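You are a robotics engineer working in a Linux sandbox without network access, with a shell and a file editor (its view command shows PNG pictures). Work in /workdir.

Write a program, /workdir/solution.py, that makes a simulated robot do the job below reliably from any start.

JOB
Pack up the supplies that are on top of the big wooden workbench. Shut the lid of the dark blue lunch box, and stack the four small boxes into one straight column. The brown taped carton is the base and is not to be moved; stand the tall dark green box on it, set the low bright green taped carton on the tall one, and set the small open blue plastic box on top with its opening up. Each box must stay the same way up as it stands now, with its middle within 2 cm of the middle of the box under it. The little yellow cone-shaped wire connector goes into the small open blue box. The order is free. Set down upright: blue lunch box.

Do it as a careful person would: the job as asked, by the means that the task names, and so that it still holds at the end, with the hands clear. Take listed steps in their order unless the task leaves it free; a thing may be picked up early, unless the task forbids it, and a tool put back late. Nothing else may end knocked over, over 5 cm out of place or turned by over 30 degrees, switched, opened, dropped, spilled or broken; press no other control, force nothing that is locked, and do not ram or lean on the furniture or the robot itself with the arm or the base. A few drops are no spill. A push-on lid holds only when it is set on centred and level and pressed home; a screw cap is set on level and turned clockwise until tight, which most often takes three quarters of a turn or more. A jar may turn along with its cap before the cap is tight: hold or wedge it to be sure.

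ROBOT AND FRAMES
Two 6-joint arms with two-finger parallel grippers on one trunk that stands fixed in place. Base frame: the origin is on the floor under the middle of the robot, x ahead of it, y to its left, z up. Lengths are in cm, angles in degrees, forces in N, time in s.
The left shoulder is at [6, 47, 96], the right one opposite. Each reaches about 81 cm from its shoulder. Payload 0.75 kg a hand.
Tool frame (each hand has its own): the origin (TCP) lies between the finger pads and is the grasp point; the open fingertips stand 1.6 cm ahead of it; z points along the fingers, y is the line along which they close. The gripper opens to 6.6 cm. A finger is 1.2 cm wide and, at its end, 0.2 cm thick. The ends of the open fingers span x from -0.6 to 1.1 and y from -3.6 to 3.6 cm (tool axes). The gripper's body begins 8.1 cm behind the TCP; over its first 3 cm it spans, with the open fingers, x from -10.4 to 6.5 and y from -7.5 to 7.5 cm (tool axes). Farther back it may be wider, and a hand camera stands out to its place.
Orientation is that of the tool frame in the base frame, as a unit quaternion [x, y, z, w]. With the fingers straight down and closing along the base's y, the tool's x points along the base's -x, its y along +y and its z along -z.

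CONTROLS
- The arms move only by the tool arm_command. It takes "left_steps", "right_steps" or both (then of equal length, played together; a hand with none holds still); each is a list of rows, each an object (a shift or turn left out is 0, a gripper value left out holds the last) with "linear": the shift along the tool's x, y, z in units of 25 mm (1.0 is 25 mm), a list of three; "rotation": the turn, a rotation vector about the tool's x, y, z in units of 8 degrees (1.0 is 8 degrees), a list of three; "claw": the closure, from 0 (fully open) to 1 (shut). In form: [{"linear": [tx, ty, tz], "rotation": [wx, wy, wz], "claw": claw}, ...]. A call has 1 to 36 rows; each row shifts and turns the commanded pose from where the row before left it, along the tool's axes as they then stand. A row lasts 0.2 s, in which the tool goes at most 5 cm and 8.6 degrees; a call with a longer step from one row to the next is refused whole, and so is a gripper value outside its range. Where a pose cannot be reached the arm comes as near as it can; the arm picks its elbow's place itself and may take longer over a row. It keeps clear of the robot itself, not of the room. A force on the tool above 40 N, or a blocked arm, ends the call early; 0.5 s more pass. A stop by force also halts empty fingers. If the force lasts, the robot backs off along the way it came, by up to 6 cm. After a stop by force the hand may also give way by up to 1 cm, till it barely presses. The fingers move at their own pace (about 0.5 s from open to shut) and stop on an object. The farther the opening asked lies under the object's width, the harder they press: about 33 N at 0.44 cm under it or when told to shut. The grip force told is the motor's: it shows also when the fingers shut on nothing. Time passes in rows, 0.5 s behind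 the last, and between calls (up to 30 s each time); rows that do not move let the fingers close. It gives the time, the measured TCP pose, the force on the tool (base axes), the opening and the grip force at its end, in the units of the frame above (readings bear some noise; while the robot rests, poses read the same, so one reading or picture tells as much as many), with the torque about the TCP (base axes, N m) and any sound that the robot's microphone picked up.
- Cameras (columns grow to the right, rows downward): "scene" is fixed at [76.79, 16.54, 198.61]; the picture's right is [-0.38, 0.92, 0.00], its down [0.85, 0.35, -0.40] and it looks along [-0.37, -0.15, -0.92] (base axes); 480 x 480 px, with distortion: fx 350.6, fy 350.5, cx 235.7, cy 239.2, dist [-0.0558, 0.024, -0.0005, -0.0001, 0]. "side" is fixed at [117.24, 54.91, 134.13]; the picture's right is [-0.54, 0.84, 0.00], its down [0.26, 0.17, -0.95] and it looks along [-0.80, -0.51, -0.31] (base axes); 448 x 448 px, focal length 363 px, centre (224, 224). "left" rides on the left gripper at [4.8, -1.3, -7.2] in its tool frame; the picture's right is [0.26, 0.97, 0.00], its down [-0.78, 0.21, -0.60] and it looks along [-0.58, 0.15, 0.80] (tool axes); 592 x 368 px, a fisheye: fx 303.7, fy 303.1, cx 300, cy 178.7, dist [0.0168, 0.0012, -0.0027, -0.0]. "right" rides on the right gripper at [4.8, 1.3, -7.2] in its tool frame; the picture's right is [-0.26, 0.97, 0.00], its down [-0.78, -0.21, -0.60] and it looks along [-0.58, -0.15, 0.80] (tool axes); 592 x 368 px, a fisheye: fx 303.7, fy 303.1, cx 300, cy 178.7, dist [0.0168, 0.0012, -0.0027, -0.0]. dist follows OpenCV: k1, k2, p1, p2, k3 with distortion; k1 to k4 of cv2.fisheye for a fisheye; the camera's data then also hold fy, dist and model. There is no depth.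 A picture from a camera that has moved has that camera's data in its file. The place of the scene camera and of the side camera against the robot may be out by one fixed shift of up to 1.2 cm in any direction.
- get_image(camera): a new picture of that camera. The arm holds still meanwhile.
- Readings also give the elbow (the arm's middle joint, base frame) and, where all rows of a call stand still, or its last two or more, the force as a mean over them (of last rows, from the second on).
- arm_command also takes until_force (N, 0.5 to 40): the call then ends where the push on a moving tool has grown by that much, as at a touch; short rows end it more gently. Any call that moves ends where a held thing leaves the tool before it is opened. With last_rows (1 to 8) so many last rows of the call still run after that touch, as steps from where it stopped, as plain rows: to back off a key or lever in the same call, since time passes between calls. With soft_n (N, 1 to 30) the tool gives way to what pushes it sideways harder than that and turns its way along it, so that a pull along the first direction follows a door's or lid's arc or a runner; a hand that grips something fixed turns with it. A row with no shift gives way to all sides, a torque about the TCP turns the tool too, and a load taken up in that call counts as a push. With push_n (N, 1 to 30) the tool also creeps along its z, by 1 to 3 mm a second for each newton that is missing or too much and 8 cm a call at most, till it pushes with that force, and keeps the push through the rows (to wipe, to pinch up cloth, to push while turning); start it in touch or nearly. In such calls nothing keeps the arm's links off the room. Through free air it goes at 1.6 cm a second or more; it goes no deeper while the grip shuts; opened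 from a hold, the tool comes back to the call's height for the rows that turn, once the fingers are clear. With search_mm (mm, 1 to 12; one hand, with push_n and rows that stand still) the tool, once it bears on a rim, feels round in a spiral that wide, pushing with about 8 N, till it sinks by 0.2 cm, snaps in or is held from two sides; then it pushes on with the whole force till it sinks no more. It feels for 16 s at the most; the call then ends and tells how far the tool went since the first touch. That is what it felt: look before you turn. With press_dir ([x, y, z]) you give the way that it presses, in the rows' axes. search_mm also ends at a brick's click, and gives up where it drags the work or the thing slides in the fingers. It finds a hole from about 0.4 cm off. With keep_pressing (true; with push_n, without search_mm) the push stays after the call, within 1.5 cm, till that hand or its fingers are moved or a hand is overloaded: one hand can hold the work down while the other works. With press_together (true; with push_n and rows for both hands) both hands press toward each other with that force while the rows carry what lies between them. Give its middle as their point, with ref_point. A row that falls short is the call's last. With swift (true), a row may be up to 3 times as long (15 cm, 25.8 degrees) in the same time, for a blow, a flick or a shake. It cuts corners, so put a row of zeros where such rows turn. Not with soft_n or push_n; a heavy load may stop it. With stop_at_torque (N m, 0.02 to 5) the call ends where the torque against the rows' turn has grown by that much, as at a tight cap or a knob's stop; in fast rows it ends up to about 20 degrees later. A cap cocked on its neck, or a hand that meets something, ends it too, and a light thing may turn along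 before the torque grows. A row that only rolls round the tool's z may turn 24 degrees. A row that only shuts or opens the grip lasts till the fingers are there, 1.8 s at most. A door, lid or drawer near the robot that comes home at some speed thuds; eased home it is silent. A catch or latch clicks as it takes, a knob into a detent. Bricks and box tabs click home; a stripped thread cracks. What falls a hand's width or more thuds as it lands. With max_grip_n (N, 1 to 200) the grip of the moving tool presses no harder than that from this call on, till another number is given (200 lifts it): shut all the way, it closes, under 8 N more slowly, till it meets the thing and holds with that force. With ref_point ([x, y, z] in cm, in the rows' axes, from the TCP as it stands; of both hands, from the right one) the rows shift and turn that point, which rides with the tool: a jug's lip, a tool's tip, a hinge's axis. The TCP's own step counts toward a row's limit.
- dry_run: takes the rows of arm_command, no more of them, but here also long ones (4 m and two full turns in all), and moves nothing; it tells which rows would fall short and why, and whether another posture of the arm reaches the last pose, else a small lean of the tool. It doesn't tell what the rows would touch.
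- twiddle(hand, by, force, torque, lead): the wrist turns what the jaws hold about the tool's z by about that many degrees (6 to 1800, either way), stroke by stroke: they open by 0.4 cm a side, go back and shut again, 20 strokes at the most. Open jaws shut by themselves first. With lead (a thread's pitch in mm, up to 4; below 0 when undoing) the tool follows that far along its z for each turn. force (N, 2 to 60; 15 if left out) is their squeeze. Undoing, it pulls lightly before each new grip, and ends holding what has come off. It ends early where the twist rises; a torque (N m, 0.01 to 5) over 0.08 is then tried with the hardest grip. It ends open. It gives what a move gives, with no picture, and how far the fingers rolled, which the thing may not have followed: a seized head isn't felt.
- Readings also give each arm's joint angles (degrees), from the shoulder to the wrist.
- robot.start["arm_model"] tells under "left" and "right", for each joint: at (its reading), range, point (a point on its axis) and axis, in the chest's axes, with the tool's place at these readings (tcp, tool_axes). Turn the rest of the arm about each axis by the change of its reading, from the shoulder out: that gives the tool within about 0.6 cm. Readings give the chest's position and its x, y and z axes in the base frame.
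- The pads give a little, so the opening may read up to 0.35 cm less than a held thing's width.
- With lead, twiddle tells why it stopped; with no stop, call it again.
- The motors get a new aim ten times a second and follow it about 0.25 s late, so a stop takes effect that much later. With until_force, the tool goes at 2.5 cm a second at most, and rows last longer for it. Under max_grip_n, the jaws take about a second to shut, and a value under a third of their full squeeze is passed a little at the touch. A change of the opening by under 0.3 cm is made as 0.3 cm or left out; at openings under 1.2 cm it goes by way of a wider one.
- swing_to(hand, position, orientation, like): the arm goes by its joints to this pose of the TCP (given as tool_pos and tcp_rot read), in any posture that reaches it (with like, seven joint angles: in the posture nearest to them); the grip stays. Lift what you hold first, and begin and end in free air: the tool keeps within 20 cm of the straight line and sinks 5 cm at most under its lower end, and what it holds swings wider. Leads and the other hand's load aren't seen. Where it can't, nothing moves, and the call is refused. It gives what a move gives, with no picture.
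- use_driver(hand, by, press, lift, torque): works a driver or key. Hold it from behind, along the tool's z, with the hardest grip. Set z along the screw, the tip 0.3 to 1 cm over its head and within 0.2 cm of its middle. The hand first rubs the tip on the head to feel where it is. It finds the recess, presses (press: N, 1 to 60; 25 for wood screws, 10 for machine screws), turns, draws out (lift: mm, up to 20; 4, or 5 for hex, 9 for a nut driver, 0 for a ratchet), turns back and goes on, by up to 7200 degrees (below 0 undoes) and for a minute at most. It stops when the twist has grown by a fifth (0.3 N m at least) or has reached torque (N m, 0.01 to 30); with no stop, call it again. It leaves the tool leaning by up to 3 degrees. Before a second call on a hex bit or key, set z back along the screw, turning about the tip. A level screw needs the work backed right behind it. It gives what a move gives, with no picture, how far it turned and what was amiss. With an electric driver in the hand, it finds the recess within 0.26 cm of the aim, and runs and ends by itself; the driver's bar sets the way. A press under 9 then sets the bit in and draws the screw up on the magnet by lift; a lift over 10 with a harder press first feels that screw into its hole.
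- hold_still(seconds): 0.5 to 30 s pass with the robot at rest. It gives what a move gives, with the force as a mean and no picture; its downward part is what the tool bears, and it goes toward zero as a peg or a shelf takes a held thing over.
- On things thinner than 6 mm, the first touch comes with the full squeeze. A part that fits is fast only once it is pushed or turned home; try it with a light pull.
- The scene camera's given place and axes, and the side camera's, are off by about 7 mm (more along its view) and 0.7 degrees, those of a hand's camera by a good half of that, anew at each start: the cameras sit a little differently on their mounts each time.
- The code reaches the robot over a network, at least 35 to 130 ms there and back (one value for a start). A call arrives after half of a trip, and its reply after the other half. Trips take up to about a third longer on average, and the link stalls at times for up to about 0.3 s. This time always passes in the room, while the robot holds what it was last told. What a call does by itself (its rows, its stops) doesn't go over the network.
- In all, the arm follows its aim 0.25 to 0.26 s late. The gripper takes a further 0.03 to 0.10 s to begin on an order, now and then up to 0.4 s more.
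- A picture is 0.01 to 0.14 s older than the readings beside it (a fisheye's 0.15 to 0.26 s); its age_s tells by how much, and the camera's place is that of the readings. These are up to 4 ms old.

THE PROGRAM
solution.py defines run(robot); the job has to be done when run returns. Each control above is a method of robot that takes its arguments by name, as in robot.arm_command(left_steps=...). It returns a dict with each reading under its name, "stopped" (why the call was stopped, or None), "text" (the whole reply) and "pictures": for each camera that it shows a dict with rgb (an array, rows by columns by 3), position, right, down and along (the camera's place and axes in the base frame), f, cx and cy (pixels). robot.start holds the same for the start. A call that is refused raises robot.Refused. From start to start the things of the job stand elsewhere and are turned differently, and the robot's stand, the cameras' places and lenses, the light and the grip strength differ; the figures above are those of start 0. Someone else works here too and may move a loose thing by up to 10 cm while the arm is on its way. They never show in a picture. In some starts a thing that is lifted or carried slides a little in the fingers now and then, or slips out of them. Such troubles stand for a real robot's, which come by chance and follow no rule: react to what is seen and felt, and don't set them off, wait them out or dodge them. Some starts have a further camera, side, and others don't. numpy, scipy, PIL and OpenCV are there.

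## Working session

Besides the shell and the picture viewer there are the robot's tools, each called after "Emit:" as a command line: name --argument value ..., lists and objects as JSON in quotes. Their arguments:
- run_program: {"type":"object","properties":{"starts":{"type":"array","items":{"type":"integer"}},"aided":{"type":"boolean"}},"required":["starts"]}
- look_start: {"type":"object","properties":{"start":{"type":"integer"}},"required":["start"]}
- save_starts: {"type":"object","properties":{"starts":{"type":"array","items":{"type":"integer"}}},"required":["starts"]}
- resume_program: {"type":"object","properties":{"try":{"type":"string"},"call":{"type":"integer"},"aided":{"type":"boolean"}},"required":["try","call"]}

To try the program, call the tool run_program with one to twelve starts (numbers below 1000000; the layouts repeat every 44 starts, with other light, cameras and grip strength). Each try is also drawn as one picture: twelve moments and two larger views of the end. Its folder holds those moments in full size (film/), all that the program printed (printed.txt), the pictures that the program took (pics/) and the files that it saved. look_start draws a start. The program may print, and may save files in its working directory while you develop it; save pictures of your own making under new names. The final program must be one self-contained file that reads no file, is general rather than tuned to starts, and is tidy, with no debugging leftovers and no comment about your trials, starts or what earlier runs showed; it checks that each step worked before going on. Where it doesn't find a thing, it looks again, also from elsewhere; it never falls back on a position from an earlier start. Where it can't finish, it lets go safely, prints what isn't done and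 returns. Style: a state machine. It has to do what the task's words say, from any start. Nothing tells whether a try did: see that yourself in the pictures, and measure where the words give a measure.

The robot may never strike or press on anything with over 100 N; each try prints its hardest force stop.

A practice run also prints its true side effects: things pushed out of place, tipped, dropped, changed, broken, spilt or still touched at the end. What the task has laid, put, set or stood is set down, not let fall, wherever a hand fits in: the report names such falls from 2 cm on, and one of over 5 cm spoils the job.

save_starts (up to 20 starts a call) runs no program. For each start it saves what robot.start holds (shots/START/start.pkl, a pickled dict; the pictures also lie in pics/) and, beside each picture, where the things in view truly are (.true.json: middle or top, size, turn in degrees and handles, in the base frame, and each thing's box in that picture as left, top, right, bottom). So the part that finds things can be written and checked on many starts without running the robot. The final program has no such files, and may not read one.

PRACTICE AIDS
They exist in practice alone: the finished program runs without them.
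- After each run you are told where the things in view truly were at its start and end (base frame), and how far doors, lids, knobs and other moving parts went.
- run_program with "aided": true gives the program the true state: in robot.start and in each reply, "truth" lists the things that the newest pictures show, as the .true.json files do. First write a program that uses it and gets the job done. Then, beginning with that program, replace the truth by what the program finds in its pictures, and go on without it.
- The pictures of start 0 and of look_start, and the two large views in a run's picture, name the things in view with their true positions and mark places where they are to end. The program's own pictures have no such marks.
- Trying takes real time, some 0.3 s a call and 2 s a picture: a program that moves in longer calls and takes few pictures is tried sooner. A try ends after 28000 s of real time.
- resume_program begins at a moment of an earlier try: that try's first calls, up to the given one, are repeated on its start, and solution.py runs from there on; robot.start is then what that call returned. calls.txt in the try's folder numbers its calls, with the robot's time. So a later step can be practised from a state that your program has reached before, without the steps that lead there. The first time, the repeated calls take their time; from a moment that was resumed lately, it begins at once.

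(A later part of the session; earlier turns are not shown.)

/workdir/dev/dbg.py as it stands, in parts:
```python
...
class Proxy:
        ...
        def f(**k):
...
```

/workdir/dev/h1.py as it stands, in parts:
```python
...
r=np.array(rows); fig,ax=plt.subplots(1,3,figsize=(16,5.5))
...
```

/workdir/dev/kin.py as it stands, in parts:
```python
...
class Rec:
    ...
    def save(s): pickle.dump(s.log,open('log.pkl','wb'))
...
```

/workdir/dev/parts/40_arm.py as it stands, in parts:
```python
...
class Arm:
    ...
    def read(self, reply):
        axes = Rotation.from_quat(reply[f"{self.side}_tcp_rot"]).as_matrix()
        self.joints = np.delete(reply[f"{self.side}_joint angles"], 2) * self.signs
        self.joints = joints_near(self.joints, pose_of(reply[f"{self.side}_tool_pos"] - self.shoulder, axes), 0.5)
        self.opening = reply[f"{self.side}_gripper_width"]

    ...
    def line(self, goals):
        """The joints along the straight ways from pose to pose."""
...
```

```bash
cd /workdir/dev; cat parts/70_skills.py parts/80_job.py
```

```text
# ------------------------------------------------------------------------------------ skills

class Skills:
    """The single acts that the job is made of. Each checks itself and raises Trouble if it fails."""

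    def __init__(self, world, eyes):
        self.world, self.eyes = world, eyes

    def travel(self, arm, goals, room=3.5):
        """Go to the first of these postures that a clear path leads to."""
        def first_path():
            for router in (Router(self.world, arm, room * share) for share in (1, 0.5)):
                for path in (router.route(goal) for goal in goals if allowed(goal)):
                    if path is not None:
                        return path
            raise Trouble(f"no clear way for the {arm.side} arm")

        arm.persist(first_path, 3.0 if arm.load else 4.0)

    def go(self, arm, poses, room=3.5):
        joints = arm.joints_at(np.reshape(poses, (-1, 4, 4)))
        self.travel(arm, [*nearest_wrist(joints, arm.joints), *joints[:1]], room)

    def park(self, arm):
        if np.abs(arm.joints - arm.home).max() > 3:
            self.travel(arm, [arm.home])
        arm.extra_lag[:] = 0

    def withdraw(self, arm):
        """Take an empty hand out from between the things, back along its fingers, and park it."""
        if gaps(arm.balls_at(arm.joints), self.world.blocks()) < 2.5:
            with contextlib.suppress(Trouble):
                arm.slide(shifted(backed(arm.pose, 6), Z), within=3)
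        self.park(arm)

    def other_views(self):
        """Pictures of the bench by every camera, from one place after another."""
        for camera in ("scene", "side"):
            if camera in self.eyes.robot.start["pictures"]:
                yield self.eyes.picture(camera)
        for inward, arm in itertools.product((40, 0, 70), self.world.arms):
            way = turn(2, -inward * arm.outward) @ X
            with contextlib.suppress(Trouble):
                arm.set_opening(WIDE_OPEN)
                self.go(arm, pose_of(arm.shoulder + 36 * way + 26 * Z, pitched(heading(way), 75)), 7)
                view = self.eyes.hand_view(arm)
                self.park(arm)
                yield view

    def look_at(self, arm, thing, poses, room):
        """Sight a thing from the best of these viewpoints, and from elsewhere if that fails."""
        for _ in range(2):
            self.go(arm, poses[:4], room + 0.5)
            if self.eyes.sight(arm, thing):
                return
            poses = poses[norm(poses[:, :3, 3] - arm.pose[:3, 3]) > 6]
        raise Trouble(f"the {thing.name} is not where it was")

    def inspect(self, arm, thing, distance=24, elevation=35, room=3.0, facing=None):
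        self.look_at(arm, thing, viewpoints(self.world, arm, [(thing, thing.pose)], distance, elevation, room,
                                            facing), room)

    def shut_lid(self):
        """Push the lid over, then press on it harder and harder until its catch clicks."""
        world, box = self.world, self.world.lunch_box
        arm = min(world.arms, key=lambda arm: lid_arc(world, arm)[1])
        poses, cost = lid_arc(world, arm)
        if np.isinf(cost):
            raise Trouble("no arm can reach the lid")
        poses = poses if world.lid_angle else poses[[-2, -2, -1]]
        before, clicks = box.middle, arm.clicks
        arm.set_opening(0, max_grip_n=10)
        self.go(arm, poses[0])
        if self.eyes.survey(self.eyes.picture("scene"), [box]) or norm(box.middle - before) > 1.5:
            raise Trouble("the lunch box is not where it was")
        arm.follow(arm.line(poses[1:-1]), 1.2, touching=True)
        world.set_lid(0)
        arm.touch_down(shifted(poses[-1], Z), 3.5)
        with contextlib.suppress(Stopped):
            for force in range(4, 38, 3):
                if arm.clicks == clicks:
                    arm.press(force)
        arm.slide(poses[-2], within=1.5)
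        world.latched = arm.clicks > clicks
        if not world.latched:
            raise Trouble("the lid's catch did not click")

    def enter(self, arm, thing, grasp, tolerance):
        """Line the fingers up with a thing by the hand's camera, then go in along them."""
        self.go(arm, backed(thing.pose @ grasp.poses, grasp.gates + 1.2))
        for attempt in range(7):
            if not self.eyes.sight(arm, thing):
                raise Trouble(f"the {thing.name} does not show in front of the fingers")
            gate = backed(thing.pose @ grasp.poses, grasp.gates)
            off = np.abs(inverse(gate) @ arm.pose)[:2, 3]
            if attempt and (off < np.array(tolerance) + 0.02 * attempt).all():
                return arm.slide(thing.pose @ grasp.poses)
            arm.slide(gate, within=min(tolerance))
        raise Trouble(f"the fingers do not line up with the {thing.name}")

    def reach(self, transfer):
        """Bring the open fingers to where a transfer begins."""
        arm, thing, grasp = transfer.arm, transfer.thing, transfer.grasp
        thing.pose = transfer.start
        arm.set_opening(WIDE_OPEN)
        self.inspect(arm, thing, facing=heading((thing.pose @ grasp.poses)[:3, 2]))
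        arm.set_opening(grasp.opening)
        self.enter(arm, thing, grasp, (0.35, 0.2 if thing is self.world.connector else 0.1))

    def pull(self, transfer):
        """Draw a box along the bench with one finger."""
        arm, box = transfer.arm, transfer.thing
        self.reach(transfer)
        before, tool = box.middle, shifted(arm.pose, -transfer.press * Z)
        goal = shifted(tool, (transfer.place - transfer.start)[:3, 3])
        with contextlib.suppress(Stopped):
            arm.follow(arm.line([tool, goal]), 0.6, touching=True)
        arm.slide(shifted(backed(arm.pose, transfer.grasp.gates), Z), within=1.5)
        self.park(arm)
        if self.eyes.survey(self.eyes.picture("scene"), [box]) or norm(box.middle - before) < 1:
            raise Trouble(f"the {box.name} did not follow the finger")

    def pick(self, transfer):
        arm, thing, grasp = transfer.arm, transfer.thing, transfer.grasp
        self.reach(transfer)
        with contextlib.suppress(Stopped):
            arm.set_opening(0, max_grip_n=thing.squeeze)
        if not thing.fills(arm.opening):
            self.let_go(arm, grasp)
            raise Trouble(f"the fingers missed the {thing.name}")
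        place = (inverse(thing.pose) @ arm.pose)[:3, 3]
        if thing is not self.world.connector:
            place[1] = 0
        arm.load, arm.grip = thing, inverse(pose_of(place, grasp.poses[:3, :3]))
        transfer.joints_at_grip = arm.joints
        arm.slide(shifted(arm.pose, 2.5 * Z), pace=0.8, within=1)

    def set_down(self, transfer, tool):
        """Lower the load by feel to where it stands when the tool has about this pose."""
        arm, thing = transfer.arm, transfer.thing
        self.go(arm, shifted(tool, 4.5 * Z))
        arm.touch_down(shifted(tool, 3.5 * Z), 7, step=0.7)
        self.let_go(arm, transfer.grasp)
        thing.pose = thing.stood_under(thing.pose)

    def put_back(self, transfer):
        """Set the load down again where it was taken up."""
        arm = transfer.arm
        with contextlib.suppress(Stopped):
            arm.slide(shifted(arm.pose, 2.5 * Z), within=2)
        self.set_down(transfer, arm.pose_at(transfer.joints_at_grip))
        transfer.thing.pose = transfer.start

    def let_go(self, arm, grasp):
        if arm.load:
            arm.load.pose = arm.pose @ arm.grip
        arm.load = None
        arm.set_opening(max(grasp.opening, arm.opening + 0.6))
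        arm.slide(backed(arm.pose, grasp.gates + 1), within=1.5)

    def stow(self, arm):
        """Take the connector in the hand down into the open box."""
        world, planner = self.world, Planner(self.world)
        drop, cost = planner.drop(arm, planner.layout)
        if np.isinf(cost):
            raise Trouble("the open box is out of reach")
        self.inspect(arm, world.open_box, elevation=50)
        self.enter(arm, world.open_box, drop, (0.2, 0.3))
        world.stowed = True
        self.let_go(arm, drop)
        self.park(arm)
        if self.eyes.spilt(self.eyes.picture("scene")):
            world.stowed = False
            raise Trouble("the wire connector lies beside the open box")

    def watch(self, watcher, arm, goal):
        """Correct by the other hand's camera how the load sits in the hand; its miss of a goal."""
        load = self.eyes.gauge(watcher, arm.load, arm.pose @ arm.grip)
        arm.grip = inverse(arm.pose) @ load
        return between(load, goal)

    def hover(self, watcher, arm, goal):
        """Bring the load level to a pose in the air."""
        for attempt in range(5):
            arm.slide(goal @ inverse(arm.grip), pace=0.8, within=0.25)
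            miss = self.watch(watcher, arm, goal)
            if norm(miss[:2]) < 0.4 + 0.1 * attempt and norm(miss[3:5]) < 2.5 + 0.5 * attempt:
                return
        raise Trouble(f"the {arm.load.name} does not come over its place")

    def stack(self, transfer):
        """Set a box on the column while the other hand's camera watches it."""
        world, arm, box, support = self.world, transfer.arm, transfer.thing, transfer.support
        watcher, place = world.other(arm), transfer.place.copy()
        inward = (arm.shoulder - place[:3, 3]) * [1, 1, 0]
        self.go(arm, shifted(place, 4.5 * Z + 4 * inward / norm(inward)) @ inverse(arm.grip))
        watcher.set_opening(WIDE_OPEN)
        sights = [(box, place), (support, support.pose), (box, arm.pose @ arm.grip)]
        self.look_at(watcher, support, viewpoints(world, watcher, sights, 28, 35, 4), 3)
        if norm(self.watch(watcher, arm, arm.pose @ arm.grip)[:3]) > 1.5:
            arm.slide(sights[-1][1] @ inverse(arm.grip), pace=0.8, within=1)
            self.eyes.sight(watcher, support)
        place[:2, 3] = support.middle[:2]
        for tolerance in (0.7, 0.9, 1.2):
            self.hover(watcher, arm, shifted(place, 1.6 * Z))
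            arm.touch_down(place @ inverse(arm.grip))
            miss = self.watch(watcher, arm, place)
            if max(norm(miss[:2]), abs(miss[2])) < tolerance:
                break
            arm.slide(shifted(arm.pose, 1.5 * Z), pace=0.8, within=1)
        else:
            raise Trouble(f"the {box.name} does not settle on its place")
        level = support.middle[2] + support.size[2] / 2
        self.let_go(arm, transfer.grasp)
        box.pose = box.stood_under(box.pose, level)
        box.pose = box.stood_under(self.eyes.gauge(watcher, box, box.pose), level)

    def measure_pile(self):
        """Measure from both sides how each box of the pile stands on the one under it."""
        world, pile = self.world, self.world.pile
        weights, sums = np.zeros((len(pile) - 1, 3, 3)), np.zeros((len(pile) - 1, 3))
        for arm in world.arms:
            with contextlib.suppress(Trouble):
                arm.set_opening(WIDE_OPEN)
                self.look_at(arm, pile[-1], viewpoints(world, arm, [(box, box.pose) for box in pile], 34, 25, 5), 4)
                view = self.eyes.hand_view(arm)
                seen = [self.eyes.measure(view, box, box.pose, [0.7, 0.7, 0.15, 0.5, 0.5, 4],
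                                          [1.8, 1.8, 0.3, 1, 1, 12])
                        for box in pile]
                ray = (pile[-1].middle - view.pose[:3, 3]) * [1, 1, 0]
                weight = np.eye(3) - 0.85 * np.outer(ray, ray) / (ray @ ray)
                for index, (lower, upper) in enumerate(zip(seen, seen[1:])):
                    if lower is not None and upper is not None:
                        weights[index] += weight
                        sums[index] += weight @ (upper - lower)[:3, 3]
            self.park(arm)
        for index in reversed(range(len(pile) - 1)):
            if not weights[index].any():
                raise Trouble(f"the {pile[index + 1].name} does not show on the {pile[index].name}")
            middle = pile[index + 1].middle - np.linalg.solve(weights[index], sums[index])
            pile[index].pose = shifted(pile[index].pose, (middle - pile[index].middle) * [1, 1, 0])


# --------------------------------------------------------------------------------------- job

class State(Enum):
    SURVEY = auto()
    SEARCH = auto()
    ALIGN = auto()
    PLAN = auto()
    LID = auto()
    PULL = auto()
    PICK = auto()
    STOW = auto()
    SET_ASIDE = auto()
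    STACK = auto()
    CHECK = auto()
    RECOVER = auto()
    FINISH = auto()
    DONE = auto()


class Job:
    """The state machine: each state has a method of its name that returns the next state."""

    MOST_TROUBLES, MOST_TRANSFERS = 14, 30
    TRIES_AT_LID = TRIES_AT_SEARCH = 3

    def __init__(self, robot):
        self.world = World(robot)
        self.eyes = Eyes(robot, self.world)
        self.skills = Skills(self.world, self.eyes)
        self.failures = (Trouble, robot.Refused)
        self.troubles = Counter()
        self.transfer, self.transfers, self.missing = None, 0, []
        self.aligned = self.checked = False

    def run(self):
        state = State.SURVEY
        while state is not State.DONE:
            try:
                state = getattr(self, state.name.lower())()
            except self.failures as trouble:
                print(f"{state.name}: {trouble}")
                self.troubles[state] += 1
                hopeless = (sum(self.troubles.values()) > self.MOST_TROUBLES
                            or self.troubles[State.SEARCH] >= self.TRIES_AT_SEARCH)
                state = State.FINISH if hopeless else State.RECOVER

    def survey(self):
        for arm in sorted(self.world.arms, key=lambda arm: -arm.pose[0, 3]):
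            self.skills.park(arm)
        self.missing = self.eyes.survey(self.eyes.picture("scene"), self.world.standing())
        return State.SEARCH if self.missing else State.PLAN

    def search(self):
        """Look for what is missing from elsewhere. The boxes are stacked even without the connector."""
        for view in self.skills.other_views():
            self.missing = self.eyes.survey(view, self.missing, insist=True)
            if not self.missing:
                return State.PLAN
        if self.missing != [self.world.connector]:
            raise Trouble(f"the {self.missing[0].name} is not to be found")
        self.world.connector.pose = None
        return State.PLAN

    def align(self):
        """A first look by each hand from well away ties its camera to the scene camera."""
        for arm in self.world.arms:
            box = min(self.world.boxes[1:], key=lambda box: norm(box.middle - arm.shoulder))
            arm.set_opening(WIDE_OPEN)
            self.skills.inspect(arm, box, distance=36, elevation=45, room=7)
            self.skills.park(arm)
        self.aligned = True
        return State.PLAN

    def plan(self):
        world = self.world
        stacked = world.column == world.boxes
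        if not self.aligned:
            return State.ALIGN
        if not world.latched and self.troubles[State.LID] < self.TRIES_AT_LID:
            return State.LID
        if not self.checked and (stacked or world.pile != world.column):
            return State.CHECK
        if stacked or self.transfers >= self.MOST_TRANSFERS:
            return State.FINISH
        self.transfers += 1
        self.transfer = Planner(world).next_transfer()
        return State.PICK if self.transfer.press is None else State.PULL

    def lid(self):
        self.skills.shut_lid()
        return State.SURVEY

    def pull(self):
        self.skills.pull(self.transfer)
        return State.SURVEY

    def pick(self):
        self.checked = False
        self.skills.pick(self.transfer)
        if self.transfer.thing is self.world.connector:
            return State.STOW
        return State.STACK if self.transfer.support else State.SET_ASIDE

    def stow(self):
        self.skills.stow(self.transfer.arm)
        self.world.whim = 0.0
        return State.SURVEY

    def set_aside(self):
        self.skills.set_down(self.transfer, self.transfer.place @ inverse(self.transfer.arm.grip))
        return State.SURVEY

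    def stack(self):
        self.skills.stack(self.transfer)
        self.world.whim = 0.0
        return State.SURVEY

    def check(self):
        self.skills.measure_pile()
        self.checked = True
        return State.PLAN

    def recover(self):
        """Empty the hands, park them, and start afresh from what the cameras show."""
        for arm in sorted(self.world.arms, key=lambda arm: arm.load is not None):
            if arm.load:
                self.skills.put_back(self.transfer)
            self.skills.withdraw(arm)
        for arm in self.world.arms:
            arm.forget_error()
        self.aligned = self.checked = False
        self.world.whim += 0.6
        return State.SURVEY

    def finish(self):
        """Leave the hands empty and clear, and tell how the job stands."""
        world = self.world
        for arm in sorted(world.arms, key=lambda arm: arm.load is not None):
            with contextlib.suppress(*self.failures):
                if arm.load:
                    self.skills.put_back(self.transfer)
            with contextlib.suppress(*self.failures):
                if arm.load:
                    arm.touch_down(arm.pose, arm.pose[2, 3] - BENCH)
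                    self.skills.let_go(arm, self.transfer.grasp)
                self.skills.withdraw(arm)
        undone = [f"the {thing.name} was not found" for thing in self.missing]
        undone += [f"the {box.name} is not on the column" for box in world.boxes[len(world.column):]]
        if not undone and not self.checked:
            undone.append("the column could not be measured")
        if not world.stowed:
            undone.append("the wire connector is not in the open box")
        if not world.latched:
            undone.append("the lunch box's lid is not latched")
        print("Not done: " + "; ".join(undone) if undone else "The job is done.")
        return State.DONE


def run(robot):
    Job(robot).run()
```

```bash
cd /workdir/dev; cat dbg.py dbg_run.py lg.sh h0.py h1.py vis.py pm.py c3.py
```

```text
# ---- debug tail
import pickle, time, traceback
np.set_printoptions(linewidth=200, suppress=True, precision=2)
NAMES = {'brown carton': 'box of cabinet screws', 'tall dark green box': 'screw box', 'bright green carton': 'box of brads',
         'open blue box': 'wall box', 'wire connector': 'wire connector', 'lunch box': 'lunch box'}
LOG = open('log.txt', 'w')
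def log(*a): print(*a, file=LOG, flush=True)
class Proxy:
    def __init__(s, robot): s.r = robot; s.start = robot.start; s.Refused = robot.Refused; s.n = 0; s.calls = [('start', {}, robot.start)]; s.truth = {}; s.seen(robot.start); s.pic = 0
    def seen(s, o):
        for t in o.get('truth', []) or []:
            if t['centre'][0] < 78 or t['name'] != 'wire connector': s.truth[t['name']] = t
    def __getattr__(s, n):
        def f(**k):
            o = getattr(s.r, n)(**k); s.n += 1; s.seen(o)
            if n != 'get_image':
                h = k.get('hand') or ('left' if 'left_steps' in k else 'right')
                extra = [l for l in o['text'].split('\n') if not l.startswith(('stops so far', 'stopped in', 'left_', 'right_', 'chest', 'time_s', 'left joints', 'right joints', 'truth'))]
                log('  #%d t%.0f %s %s' % (s.n, o['time_s'], h[0], len(k.get(h + '_steps', [])) or n), np.array(o[h + '_tool_pos']), 'q', np.delete(o[h + '_joint angles'], 2).round().astype(int),
                    'F', np.round(o[h + '_ft_force']).astype(int), 'w', o[h + '_gripper_width'], o[h + '_finger_force'], {a: b for a, b in k.items() if n == 'arm_command' and 'steps' not in a} or '', o['stopped'] or '', str(extra)[:300] if extra else '')
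            else: s.pic += 1; log('  #%d pic %s' % (s.n, k['camera']))
            return o
        return f
FITS = []
def drawfit(im, f, col=(255, 0, 255)):
    rel = f.relative(f.state); eye = inverse(rel)[:3, 3]
    for e in f.shape.edges:
        m, h = e.middle, e.half
        if max((eye - m) @ a for a in e.faces) > 0:
            uv = f.view.pixels(carry(rel, m + np.linspace(-1, 1, 9)[:, None] * h))
            if np.abs(uv).max() < 3000: cv2.polylines(im, [(uv * 8).astype(np.int32)], False, col, 1, cv2.LINE_AA, 3)
def instrument(P):
    import copy
    def wrapm(cls, name, after=None, before=None):
        old = getattr(cls, name)
        def new(self, *a, **k):
            if before: before(self, *a, **k)
            r = old(self, *a, **k)
            if after: after(self, r, *a, **k)
            return r
        setattr(cls, name, new)
    def init_after(f, r, *a, **k): f.made = (P.n, f.view.pose.copy(), f.view.open.copy() if f.view.fisheye else None)
    wrapm(Fit, '__init__', init_after)
    def polish_after(f, r, *a, **k):
        if not f.view.fisheye or len(f.shape.edges) == 6 and f.outline <= .9: return
        im = getattr(f.view, 'im', None)
        if im is None: im = f.view.im = (f.view.rgb * (0.7 + 0.3 * f.view.open[..., None])).astype(np.uint8); f.view.k = 0
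        drawfit(im, f, (255, 0, 255) if sound(f) else (255, 0, 0)); f.view.k += 1
        txt = '#%d f%.2f s%.2f o%.2f x%.1f' % (P.n, f.fill, f.shown, f.outline, norm(f.state))
        cv2.putText(im, txt, (3, 368 - 16 * f.view.k + 10), 0, 0.5, (0, 0, 0), 3); cv2.putText(im, txt, (3, 368 - 16 * f.view.k + 10), 0, 0.5, (255, 255, 0), 1)
        cv2.imwrite('fit%03d.jpg' % P.n, im[..., ::-1])
        log('    fit', f.shape.size, txt, 'pose', f.pose[:3, 3], 'yaw%.1f lean%.1f' % (heading(f.pose[:3, 0]), lean(f.pose)), 'cam', (f.state @ f.doubt.T)[6:])
        if DUMP: pickle.dump(dict(rgb=f.view.rgb.astype(np.uint8), view={k: getattr(f.view, k) for k in ('focal', 'centre', 'fisheye', 'distortion')}, pose=f.made[1], open=f.made[2] > .5, size=f.shape.size, guess=f.guess, doubt=f.doubt, pivot=f.pivot, blocks=f.blocks, balls=f.balls, state=f.state), open('fit%03d_%d.pkl' % (P.n, f.view.k), 'wb'))
    wrapm(Fit, 'polish', lambda f, r, *a: len(f.shape.edges) == 6 and polish_after(f, r)); wrapm(Fit, 'solve', lambda f, r: polish_after(r, r))
    def follow_after(arm, r, path, *a, **k): log('    follow miss', between(arm.pose_at(path[-1]), arm.pose), 'dq', arm.joints - path[-1], 'moved', (path[-1] - path[0]).round(1))
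    wrapm(Arm, 'follow', follow_after)
    def tr(name):
        t = P.truth.get(NAMES[name]); return '' if not t else 'truth %s yaw %s tilt %s' % (t['centre'], t.get('yaw'), t.get('tilt'))
    def survey_after(e, r, *a, **k):
        for t in a[1]: log('    survey', t.name, None if t.pose is None else (t.middle, round(float(heading(t.pose[:3, 0])))), tr(t.name))
        log('    missing', [t.name for t in r])
    wrapm(Eyes, 'survey', survey_after)
    def spilt_after(e, r, view):
        box = e.world.open_box; mouth = grid(*[cells(l - 1, 0.2) for l in box.size[:2]], [box.size[2] / 2]); red, green, blue = view.sample(view.rgb, view.pixels(carry(inverse(view.pose) @ box.pose, mouth))[None])[0].T
        log('    == spilt', r, 'count', ((blue < 0.85 * green - 2) & (red < 90)).sum(), tr('wire connector'), tr('open blue box'))
    wrapm(Eyes, 'spilt', spilt_after)
    wrapm(Skills, 'measure_pile', lambda s, r: [log('    == pile', b.name, s.world.offset(b), tr(b.name)) for b in s.world.pile[1:]])
    wrapm(Eyes, 'sight', lambda e, r, arm, thing, *a, **k: log('    sight', arm.side, thing.name, 'OK' if r else 'FAIL', 'err', arm.error, 'rel', (inverse(thing.pose) @ arm.pose)[:3, 3], tr(thing.name)))
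    def tdesc(s, t): log('==', t.arm.side, t.thing.name, 'pitch %.0f' % np.degrees(np.arcsin(-t.grasp.poses[2, 2])), t.grasp.poses[:3, 3], 'gate %.1f' % t.grasp.gates, None if t.place is None else (t.place[:3, 3], round(float(heading(t.place[:3, 0])))), t.support and t.support.name)
    wrapm(Skills, 'reach', before=tdesc)
    W = {}
    def g_after(e, now, w, box, prior):
        ref = e.world.under(box); a, b = P.truth.get(NAMES[box.name]), P.truth.get(NAMES[ref.name])
        ray = now[:3, 3] - (w.pose @ w.mount)[:3, 3]; h = ray * [1, 1, 0] / norm(ray[:2]); B = np.array([h, np.cross(Z, h), Z])
        er = None if not a or not b else [B @ ((p[:3, 3] - ref.middle) - (np.array(a['centre']) - b['centre'])) for p in (prior, W['seen'], now)]
        log('    watch', 'off', e.world.offset(box) + now[:3, 3] - box.middle, 'lean %.1f' % lean(now), 'd%.0f el%.0f' % (norm(ray), -np.degrees(np.arcsin(ray[2] / norm(ray)))), *([] if er is None else ['ERR prior', er[0], 'seen', er[1], 'fused', er[2], 'tilt', a.get('tilt')]))
    wrapm(Eyes, 'measure', lambda e, r, *a: W.update(seen=r)); wrapm(Eyes, 'gauge', g_after)
    wrapm(Arm, 'touch_down', lambda arm, r, goal, *a, **k: log('    == touched at %.1f above goal' % (arm.pose[2, 3] - goal[2, 3]), a))
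    for st in State:
        if hasattr(Job, st.name.lower()): wrapm(Job, st.name.lower(), before=lambda j, n=st.name: log('=====', n, 'cpu %.0f' % time.process_time()))
    oldinit = Trouble.__init__
    def ti(s, *a): oldinit(s, *a); log('!!!!', *a)
    Trouble.__init__ = ti
    return wrapm
DUMP = True
def run(robot):
    P = Proxy(robot); instrument(P)
    try: Job(P).run()
    except Exception: log(traceback.format_exc()); print(traceback.format_exc()[-700:])
#!/bin/bash
# compact log of a run
grep "==\|!!!\|watch\|FAIL\|click\|max_grip\|Error\|stopped" /workdir/runs/$1/log.txt | grep -v "PLAN\|SURVEY\|== place\|===== PICK\|^  #.*stopped in" | cut -c1-${2:-200}
from vis import *
import re
np.set_printoptions(linewidth=200,suppress=True,precision=2)
BYSIZE={tuple(s.size):s for s in SHAPES.values()}; BYSIZE[(2.4,1.5,2.4)]=winged_cone()
def load(f):
    d=pickle.load(open(f,'rb')); sh=BYSIZE.get(tuple(d['size']))
    if sh is None: return None
    v=d['view']; P=d['pose']
    view=View(dict(position=P[:3,3],right=P[:3,0],down=P[:3,1],along=P[:3,2],f=v['focal'][0],fy=v['focal'][1],cx=v['centre'][0],cy=v['centre'][1],model='fisheye',dist=v['distortion'],rgb=d['rgb']))
    view.open=d['open'].astype(np.float32)
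    fit=Fit(view,sh,d['guess'],np.zeros(6),pivot=d['pivot'],blocks=d['blocks'],balls=d['balls']); fit.doubt=d['doubt']; fit.state=np.zeros(len(d['state'])); fit.covariance=np.eye(len(fit.state)); fit.old=d['state']; fit.file=f
    return fit
def files(size=None,runs='*'):
    import os
    idx=pickle.load(open('idx.pkl','rb')) if os.path.exists('idx.pkl') else {}
    fs=sorted(f for f in glob.glob(f'../runs/{runs}/fit*.pkl') if f[8:11]>='013')
    for f in fs:
        if f not in idx: idx[f]=tuple(pickle.load(open(f,'rb'))['size'])
    pickle.dump(idx,open('idx.pkl','wb'))
    return [f for f in fs if size is None or idx[f]==size]
def name(f): return f[8:].replace('_start','s').replace('/fit','#')[:-4]
from h0 import *
import matplotlib; matplotlib.use('Agg'); import matplotlib.pyplot as plt
src=open('parts/30_view.py').read()
def ratios(view):
    logs=np.log(cv2.GaussianBlur(view.rgb,(0,0),1.0)+4); red,blue,light=logs[...,0]-logs[...,1],logs[...,2]-logs[...,1],logs[...,1]; tint,level=WOOD_TINT,5.; ok=0
    for reach in (.09,.05,.04):
        wood=(np.abs(red-tint[0])<reach)&(np.abs(blue-tint[1])<reach+.02)&(light>4.6)
        if wood.mean()>.03: tint,level=np.median([red[wood],blue[wood]],axis=1),np.median(light[wood]); ok+=1
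    return np.dstack([red+WOOD_TINT[0]-tint[0],blue+WOOD_TINT[1]-tint[1],light-level]).astype(np.float32),ok
rows=[]
for f in files((8.5,6,15)):
    ft=load(f); ft.state=ft.old; ft.polish((2,))
    if ft.outline<.85: continue
    im,ok=ratios(ft.view); rel=ft.relative(ft.state); ch=ft.patches_in_sight(None); P=carry(rel,ft.shape.points[ch]); N=ft.shape.normals[ch]; uv=ft.view.pixels(P)
    vis=(ft.view.sample(ft.view.open,uv[None])[0]>.99)&(-(N@rel[:3,:3].T*P).sum(-1)/norm(P)>.12); c=ft.view.sample(im,uv[None])[0]
    for n in np.unique(N,axis=0):
        k=vis&(N@n>.9)
        if k.sum()>20: rows.append([*np.median(c[k],0),n[2],ok])
r=np.array(rows); fig,ax=plt.subplots(1,3,figsize=(16,5.5))
for a,(i,j) in zip(ax,((0,1),(2,0),(2,1))): a.scatter(r[:,i],r[:,j],c=np.where(r[:,4]<3,'r',np.where(r[:,3]>.5,'g','b')),s=9); a.grid(); a.set_xlabel('red blue light'.split()[i]); a.set_ylabel('red blue light'.split()[j])
plt.tight_layout(); plt.savefig('a.png',dpi=90)
import sys,glob,pickle,json,time
exec(''.join(open(f).read() for f in sorted(glob.glob('/workdir/dev/parts/[1-8]*.py'))))
from cam import truth,tile,pose,fk
SHAPES={'screw box':plain_box((8.5,6,15),Paint.DARK,Paint.DARK_SIDE,.2),'wall box':plain_box((9.5,5.7,7),Paint.BLUE,Paint.BLUE,.25,.27),
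 'box of brads':taped_carton((9,5,4),Paint.GREEN,Paint.GREEN_SIDE,2.45,1.83),'box of cabinet screws':taped_carton((11,7,6),Paint.BROWN,Paint.BROWN_SIDE,2.42,2.75)}
def tp(t): return pose_of(t['centre'],turn(2,t['yaw']))
def drawfit(im,f,sc=1,off=(0,0),col=(255,0,255)):
    rel=f.relative(f.state); eye=inverse(rel)[:3,3]
    for e in f.shape.edges:
        m,h=e.middle,e.half
        if max((eye-m)@a for a in e.faces)>0:
            uv=f.view.pixels(carry(rel,m+np.linspace(-1,1,9)[:,None]*h))
            if np.abs(uv).max()<3000: cv2.polylines(im,[(((uv-off+.5)*sc-.5)*8).astype(np.int32)],False,col,1,cv2.LINE_AA,3)
def crop(f,size=300,text=''):
    uv=f.view.pixels(carry(f.relative(f.state),f.shape.points)); H,W=f.view.rgb.shape[:2]; uv=np.clip(uv,0,[W,H])
    lo,hi=uv.min(0),uv.max(0); h=int((hi-lo).max()*.62+5); c=((lo+hi)/2).astype(int)
    im=cv2.copyMakeBorder(f.view.rgb.astype(np.uint8),400,400,400,400,0)[c[1]-h+400:c[1]+h+400,c[0]-h+400:c[0]+h+400]
    im=cv2.resize(im,(size,size),interpolation=cv2.INTER_CUBIC); drawfit(im,f,size/(2*h),c-h)
    cv2.putText(im,text,(3,14),0,0.45,(255,255,255),3);cv2.putText(im,text,(3,14),0,0.45,(200,0,0),1); return im
def finger_mask(view,tool,w):
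    for s in(-1,1):
        P=np.array([(.2+sx*(.5+.33*d),s*(w/2+o),1.6-d) for d in np.linspace(0,7.5,16) for sx in(-1,1) for o in(.13*d,.15+min(.42*d,3))])
        uv=view.pixels(carry(inverse(view.pose)@tool,P)).reshape(-1,4,2)
        for a,b in zip(uv[:-1],uv[1:]): cv2.fillConvexPoly(view.open,cv2.convexHull(np.r_[a,b].astype(np.int32)),0)
    view.open=cv2.erode(view.open,np.ones((15,15)))
import sys,glob,cv2,numpy as np,os
out=sys.argv[1]; n=int(sys.argv[2]); fs=sys.argv[3:]
ims=[]
for f in fs:
    im=cv2.imread(f); cv2.putText(im,os.path.basename(f)[:-4],(5,18),0,0.55,(0,0,255),2); ims.append(im)
H=max(i.shape[0] for i in ims);W=max(i.shape[1] for i in ims)
ims=[cv2.copyMakeBorder(i,0,H-i.shape[0],0,W-i.shape[1],0) for i in ims]
while len(ims)%n: ims.append(ims[0]*0)
cv2.imwrite(out,np.vstack([np.hstack(ims[i:i+n]) for i in range(0,len(ims),n)]))
from vis import *
np.set_printoptions(linewidth=200,suppress=True,precision=2)
NAMES={'base':'box of cabinet screws','tall_box':'screw box','low_box':'box of brads','open_box':'wall box','connector':'wire connector'}
def mkworld(s):
    class R: start=pickle.load(open(f'/workdir/shots/{s}/start.pkl','rb'))
    w=World(R); T=truth(s)
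    for k,n in NAMES.items(): getattr(w,k).pose=tp(T[n])
    pv=T['lunch box lid']['pivot']; w.lunch_box.pose=pose_of((pv[0]+7.1,pv[1],92.15))
    for a in w.arms: a.joints=a.aim=a.home.copy()
    w.front=min(t.corners()[:,0].min() for t in w.standing())-.5
    return w
def desc(t):
    g=t.grasp; P=g.poses; q=t.arm.joints_at(t.start@P); s='%s%s p%2.0f u%.1f q%.0f'%(t.thing.name.split()[0][0].upper(),t.arm.side[0],np.degrees(np.arcsin(-P[2,2])),-P[0,3],q[2])
    if t.place is not None: s+='>%.0f'%t.arm.joints_at(t.place@P)[2]+('' if t.support else '@%s%+.0f'%(t.place[:2,3].round().astype(int),heading(t.place[:3,0])))
    return s
def simulate(w):
    out=[]
    try:
        for k in range(10):
            if len(w.column)==4: break
            p=Planner(w); t=p.next_transfer()
            if t.thing is w.connector:
                d,c=p.drop(t.arm,p.layout); out.append(desc(t)[:6]+' tip%.1f c%.1f'%(carry(d.poses,FINGERTIP[None])[0,2]+3.2,t.cost)); w.stowed=True
            elif t.press is not None:
                g=t.grasp.poses; out.append('PULL press%.1f yaw%.0f c%.1f '%(t.press,heading(g[:3,2]),t.cost)+desc(t)); d=(t.place-t.start)[:3,3]
                t.thing.pose=t.place if t.press else shifted(t.start,d*.6)@pose_of(axes=turn(2,-30*np.sign(d@t.start[:3,1])))
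            else: out.append(desc(t)+(' c%.1f'%t.cost if t.support else '')); t.thing.pose=t.place
    except Trouble as e: out.append('!!! '+str(e))
    if not w.stowed: out.append('NOT STOWED')
    return ' | '.join(out)
if __name__=='__main__':
  for s in (range(int(sys.argv[1]),int(sys.argv[2])) if len(sys.argv)==3 else map(int,sys.argv[1].split(','))):
    w=mkworld(s); t0=time.time(); lc=min(lid_arc(w,a)[1] for a in w.arms); w.set_lid(0)
    print('%2d'%s,'L%.1f'%lc,simulate(w),'%.0fs'%(time.time()-t0),flush=True)
```

```bash
cd /workdir/dev; cat >> h0.py <<'E'
def scatter(x,y,cols,xr,yr,xl,yl,size=480):
    im=np.full((size,size,3),255,np.uint8); f=lambda v,r:((np.asarray(v)-r[0])/(r[1]-r[0])*(size-1)).astype(int)
    for r,ax in((xr,0),(yr,1)):
        st=.1 if r[1]-r[0]<1.3 else .5
        for t in np.arange(np.ceil(r[0]/st)*st,r[1],st):
            p=int(f(t,r))
            if ax==0: cv2.line(im,(p,0),(p,size),(220,220,220)); cv2.putText(im,'%.1f'%t,(p-10,size-4),0,.35,(0,0,0))
            else: cv2.line(im,(0,size-1-p),(size,size-1-p),(220,220,220)); cv2.putText(im,'%.1f'%t,(2,size-1-p),0,.35,(0,0,0))
    for a,b,c in zip(f(x,xr),f(y,yr),cols): cv2.circle(im,(int(a),size-1-int(b)),2,c,-1)
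    cv2.putText(im,xl+' / '+yl,(40,14),0,.5,(0,0,0)); return im
E
python3 - <<'E'
s=open('h1.py').read()
s=s.replace("import matplotlib; matplotlib.use('Agg'); import matplotlib.pyplot as plt\n","")
s=s[:s.index('r=np.array(rows)')]+'''r=np.array(rows); np.save('h1.npy',r); cols=[(0,0,255) if a[4]<3 else (0,160,0) if a[3]>.5 else (255,0,0) for a in r]; R=[(-.4,.3),(-.5,.3),(-2,.7)]; L='red blue light'.split()
cv2.imwrite('a.png',np.hstack([scatter(r[:,i],r[:,j],cols,R[i],R[j],L[i],L[j]) for i,j in((0,1),(2,0),(2,1))])); print(len(r))
'''
open('h1.py','w').write(s)
E
time python3 h1.py
```

```text
299
real	0m9.087s
user	0m8.423s
sys	0m0.593s
```

View /workdir/dev/a.png

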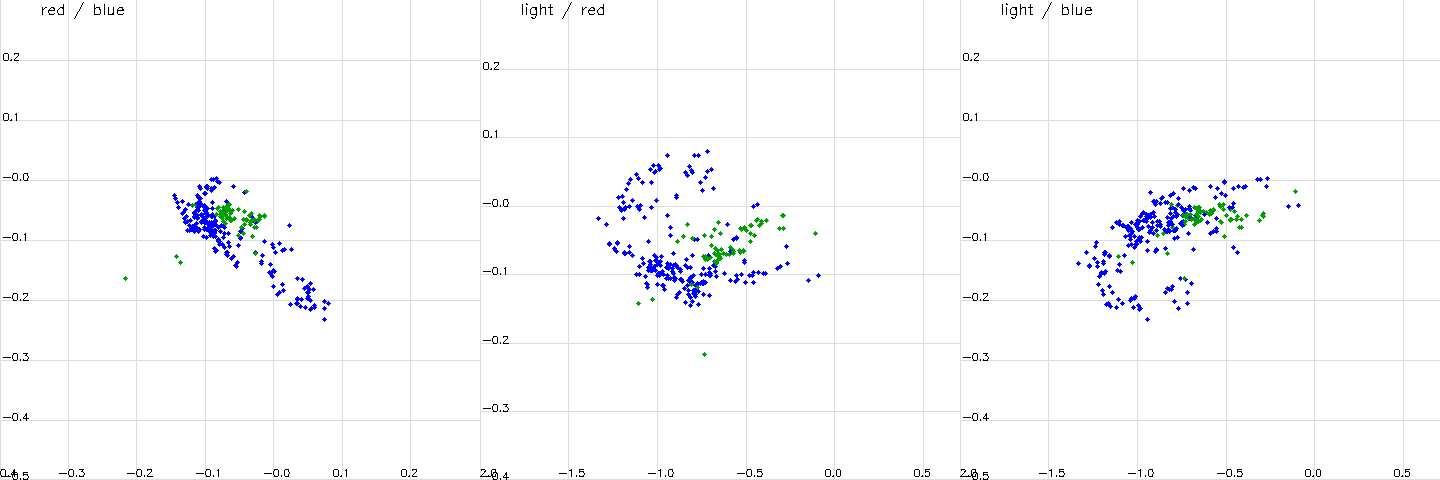

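```bash
cd /workdir/dev; r=../runs/023_start20; python3 pm.py a.png 3 $r/fit133.jpg $r/fit139.jpg $r/fit148.jpg $r/fit166.jpg $r/fit186.jpg $r/fit258.jpg $r/fit340.jpg $r/fit386.jpg $r/fit416.jpg $r/fit449.jpg $r/fit609.jpg ../runs/023_start36/fit153.jpg
```

```text
(no output)
```

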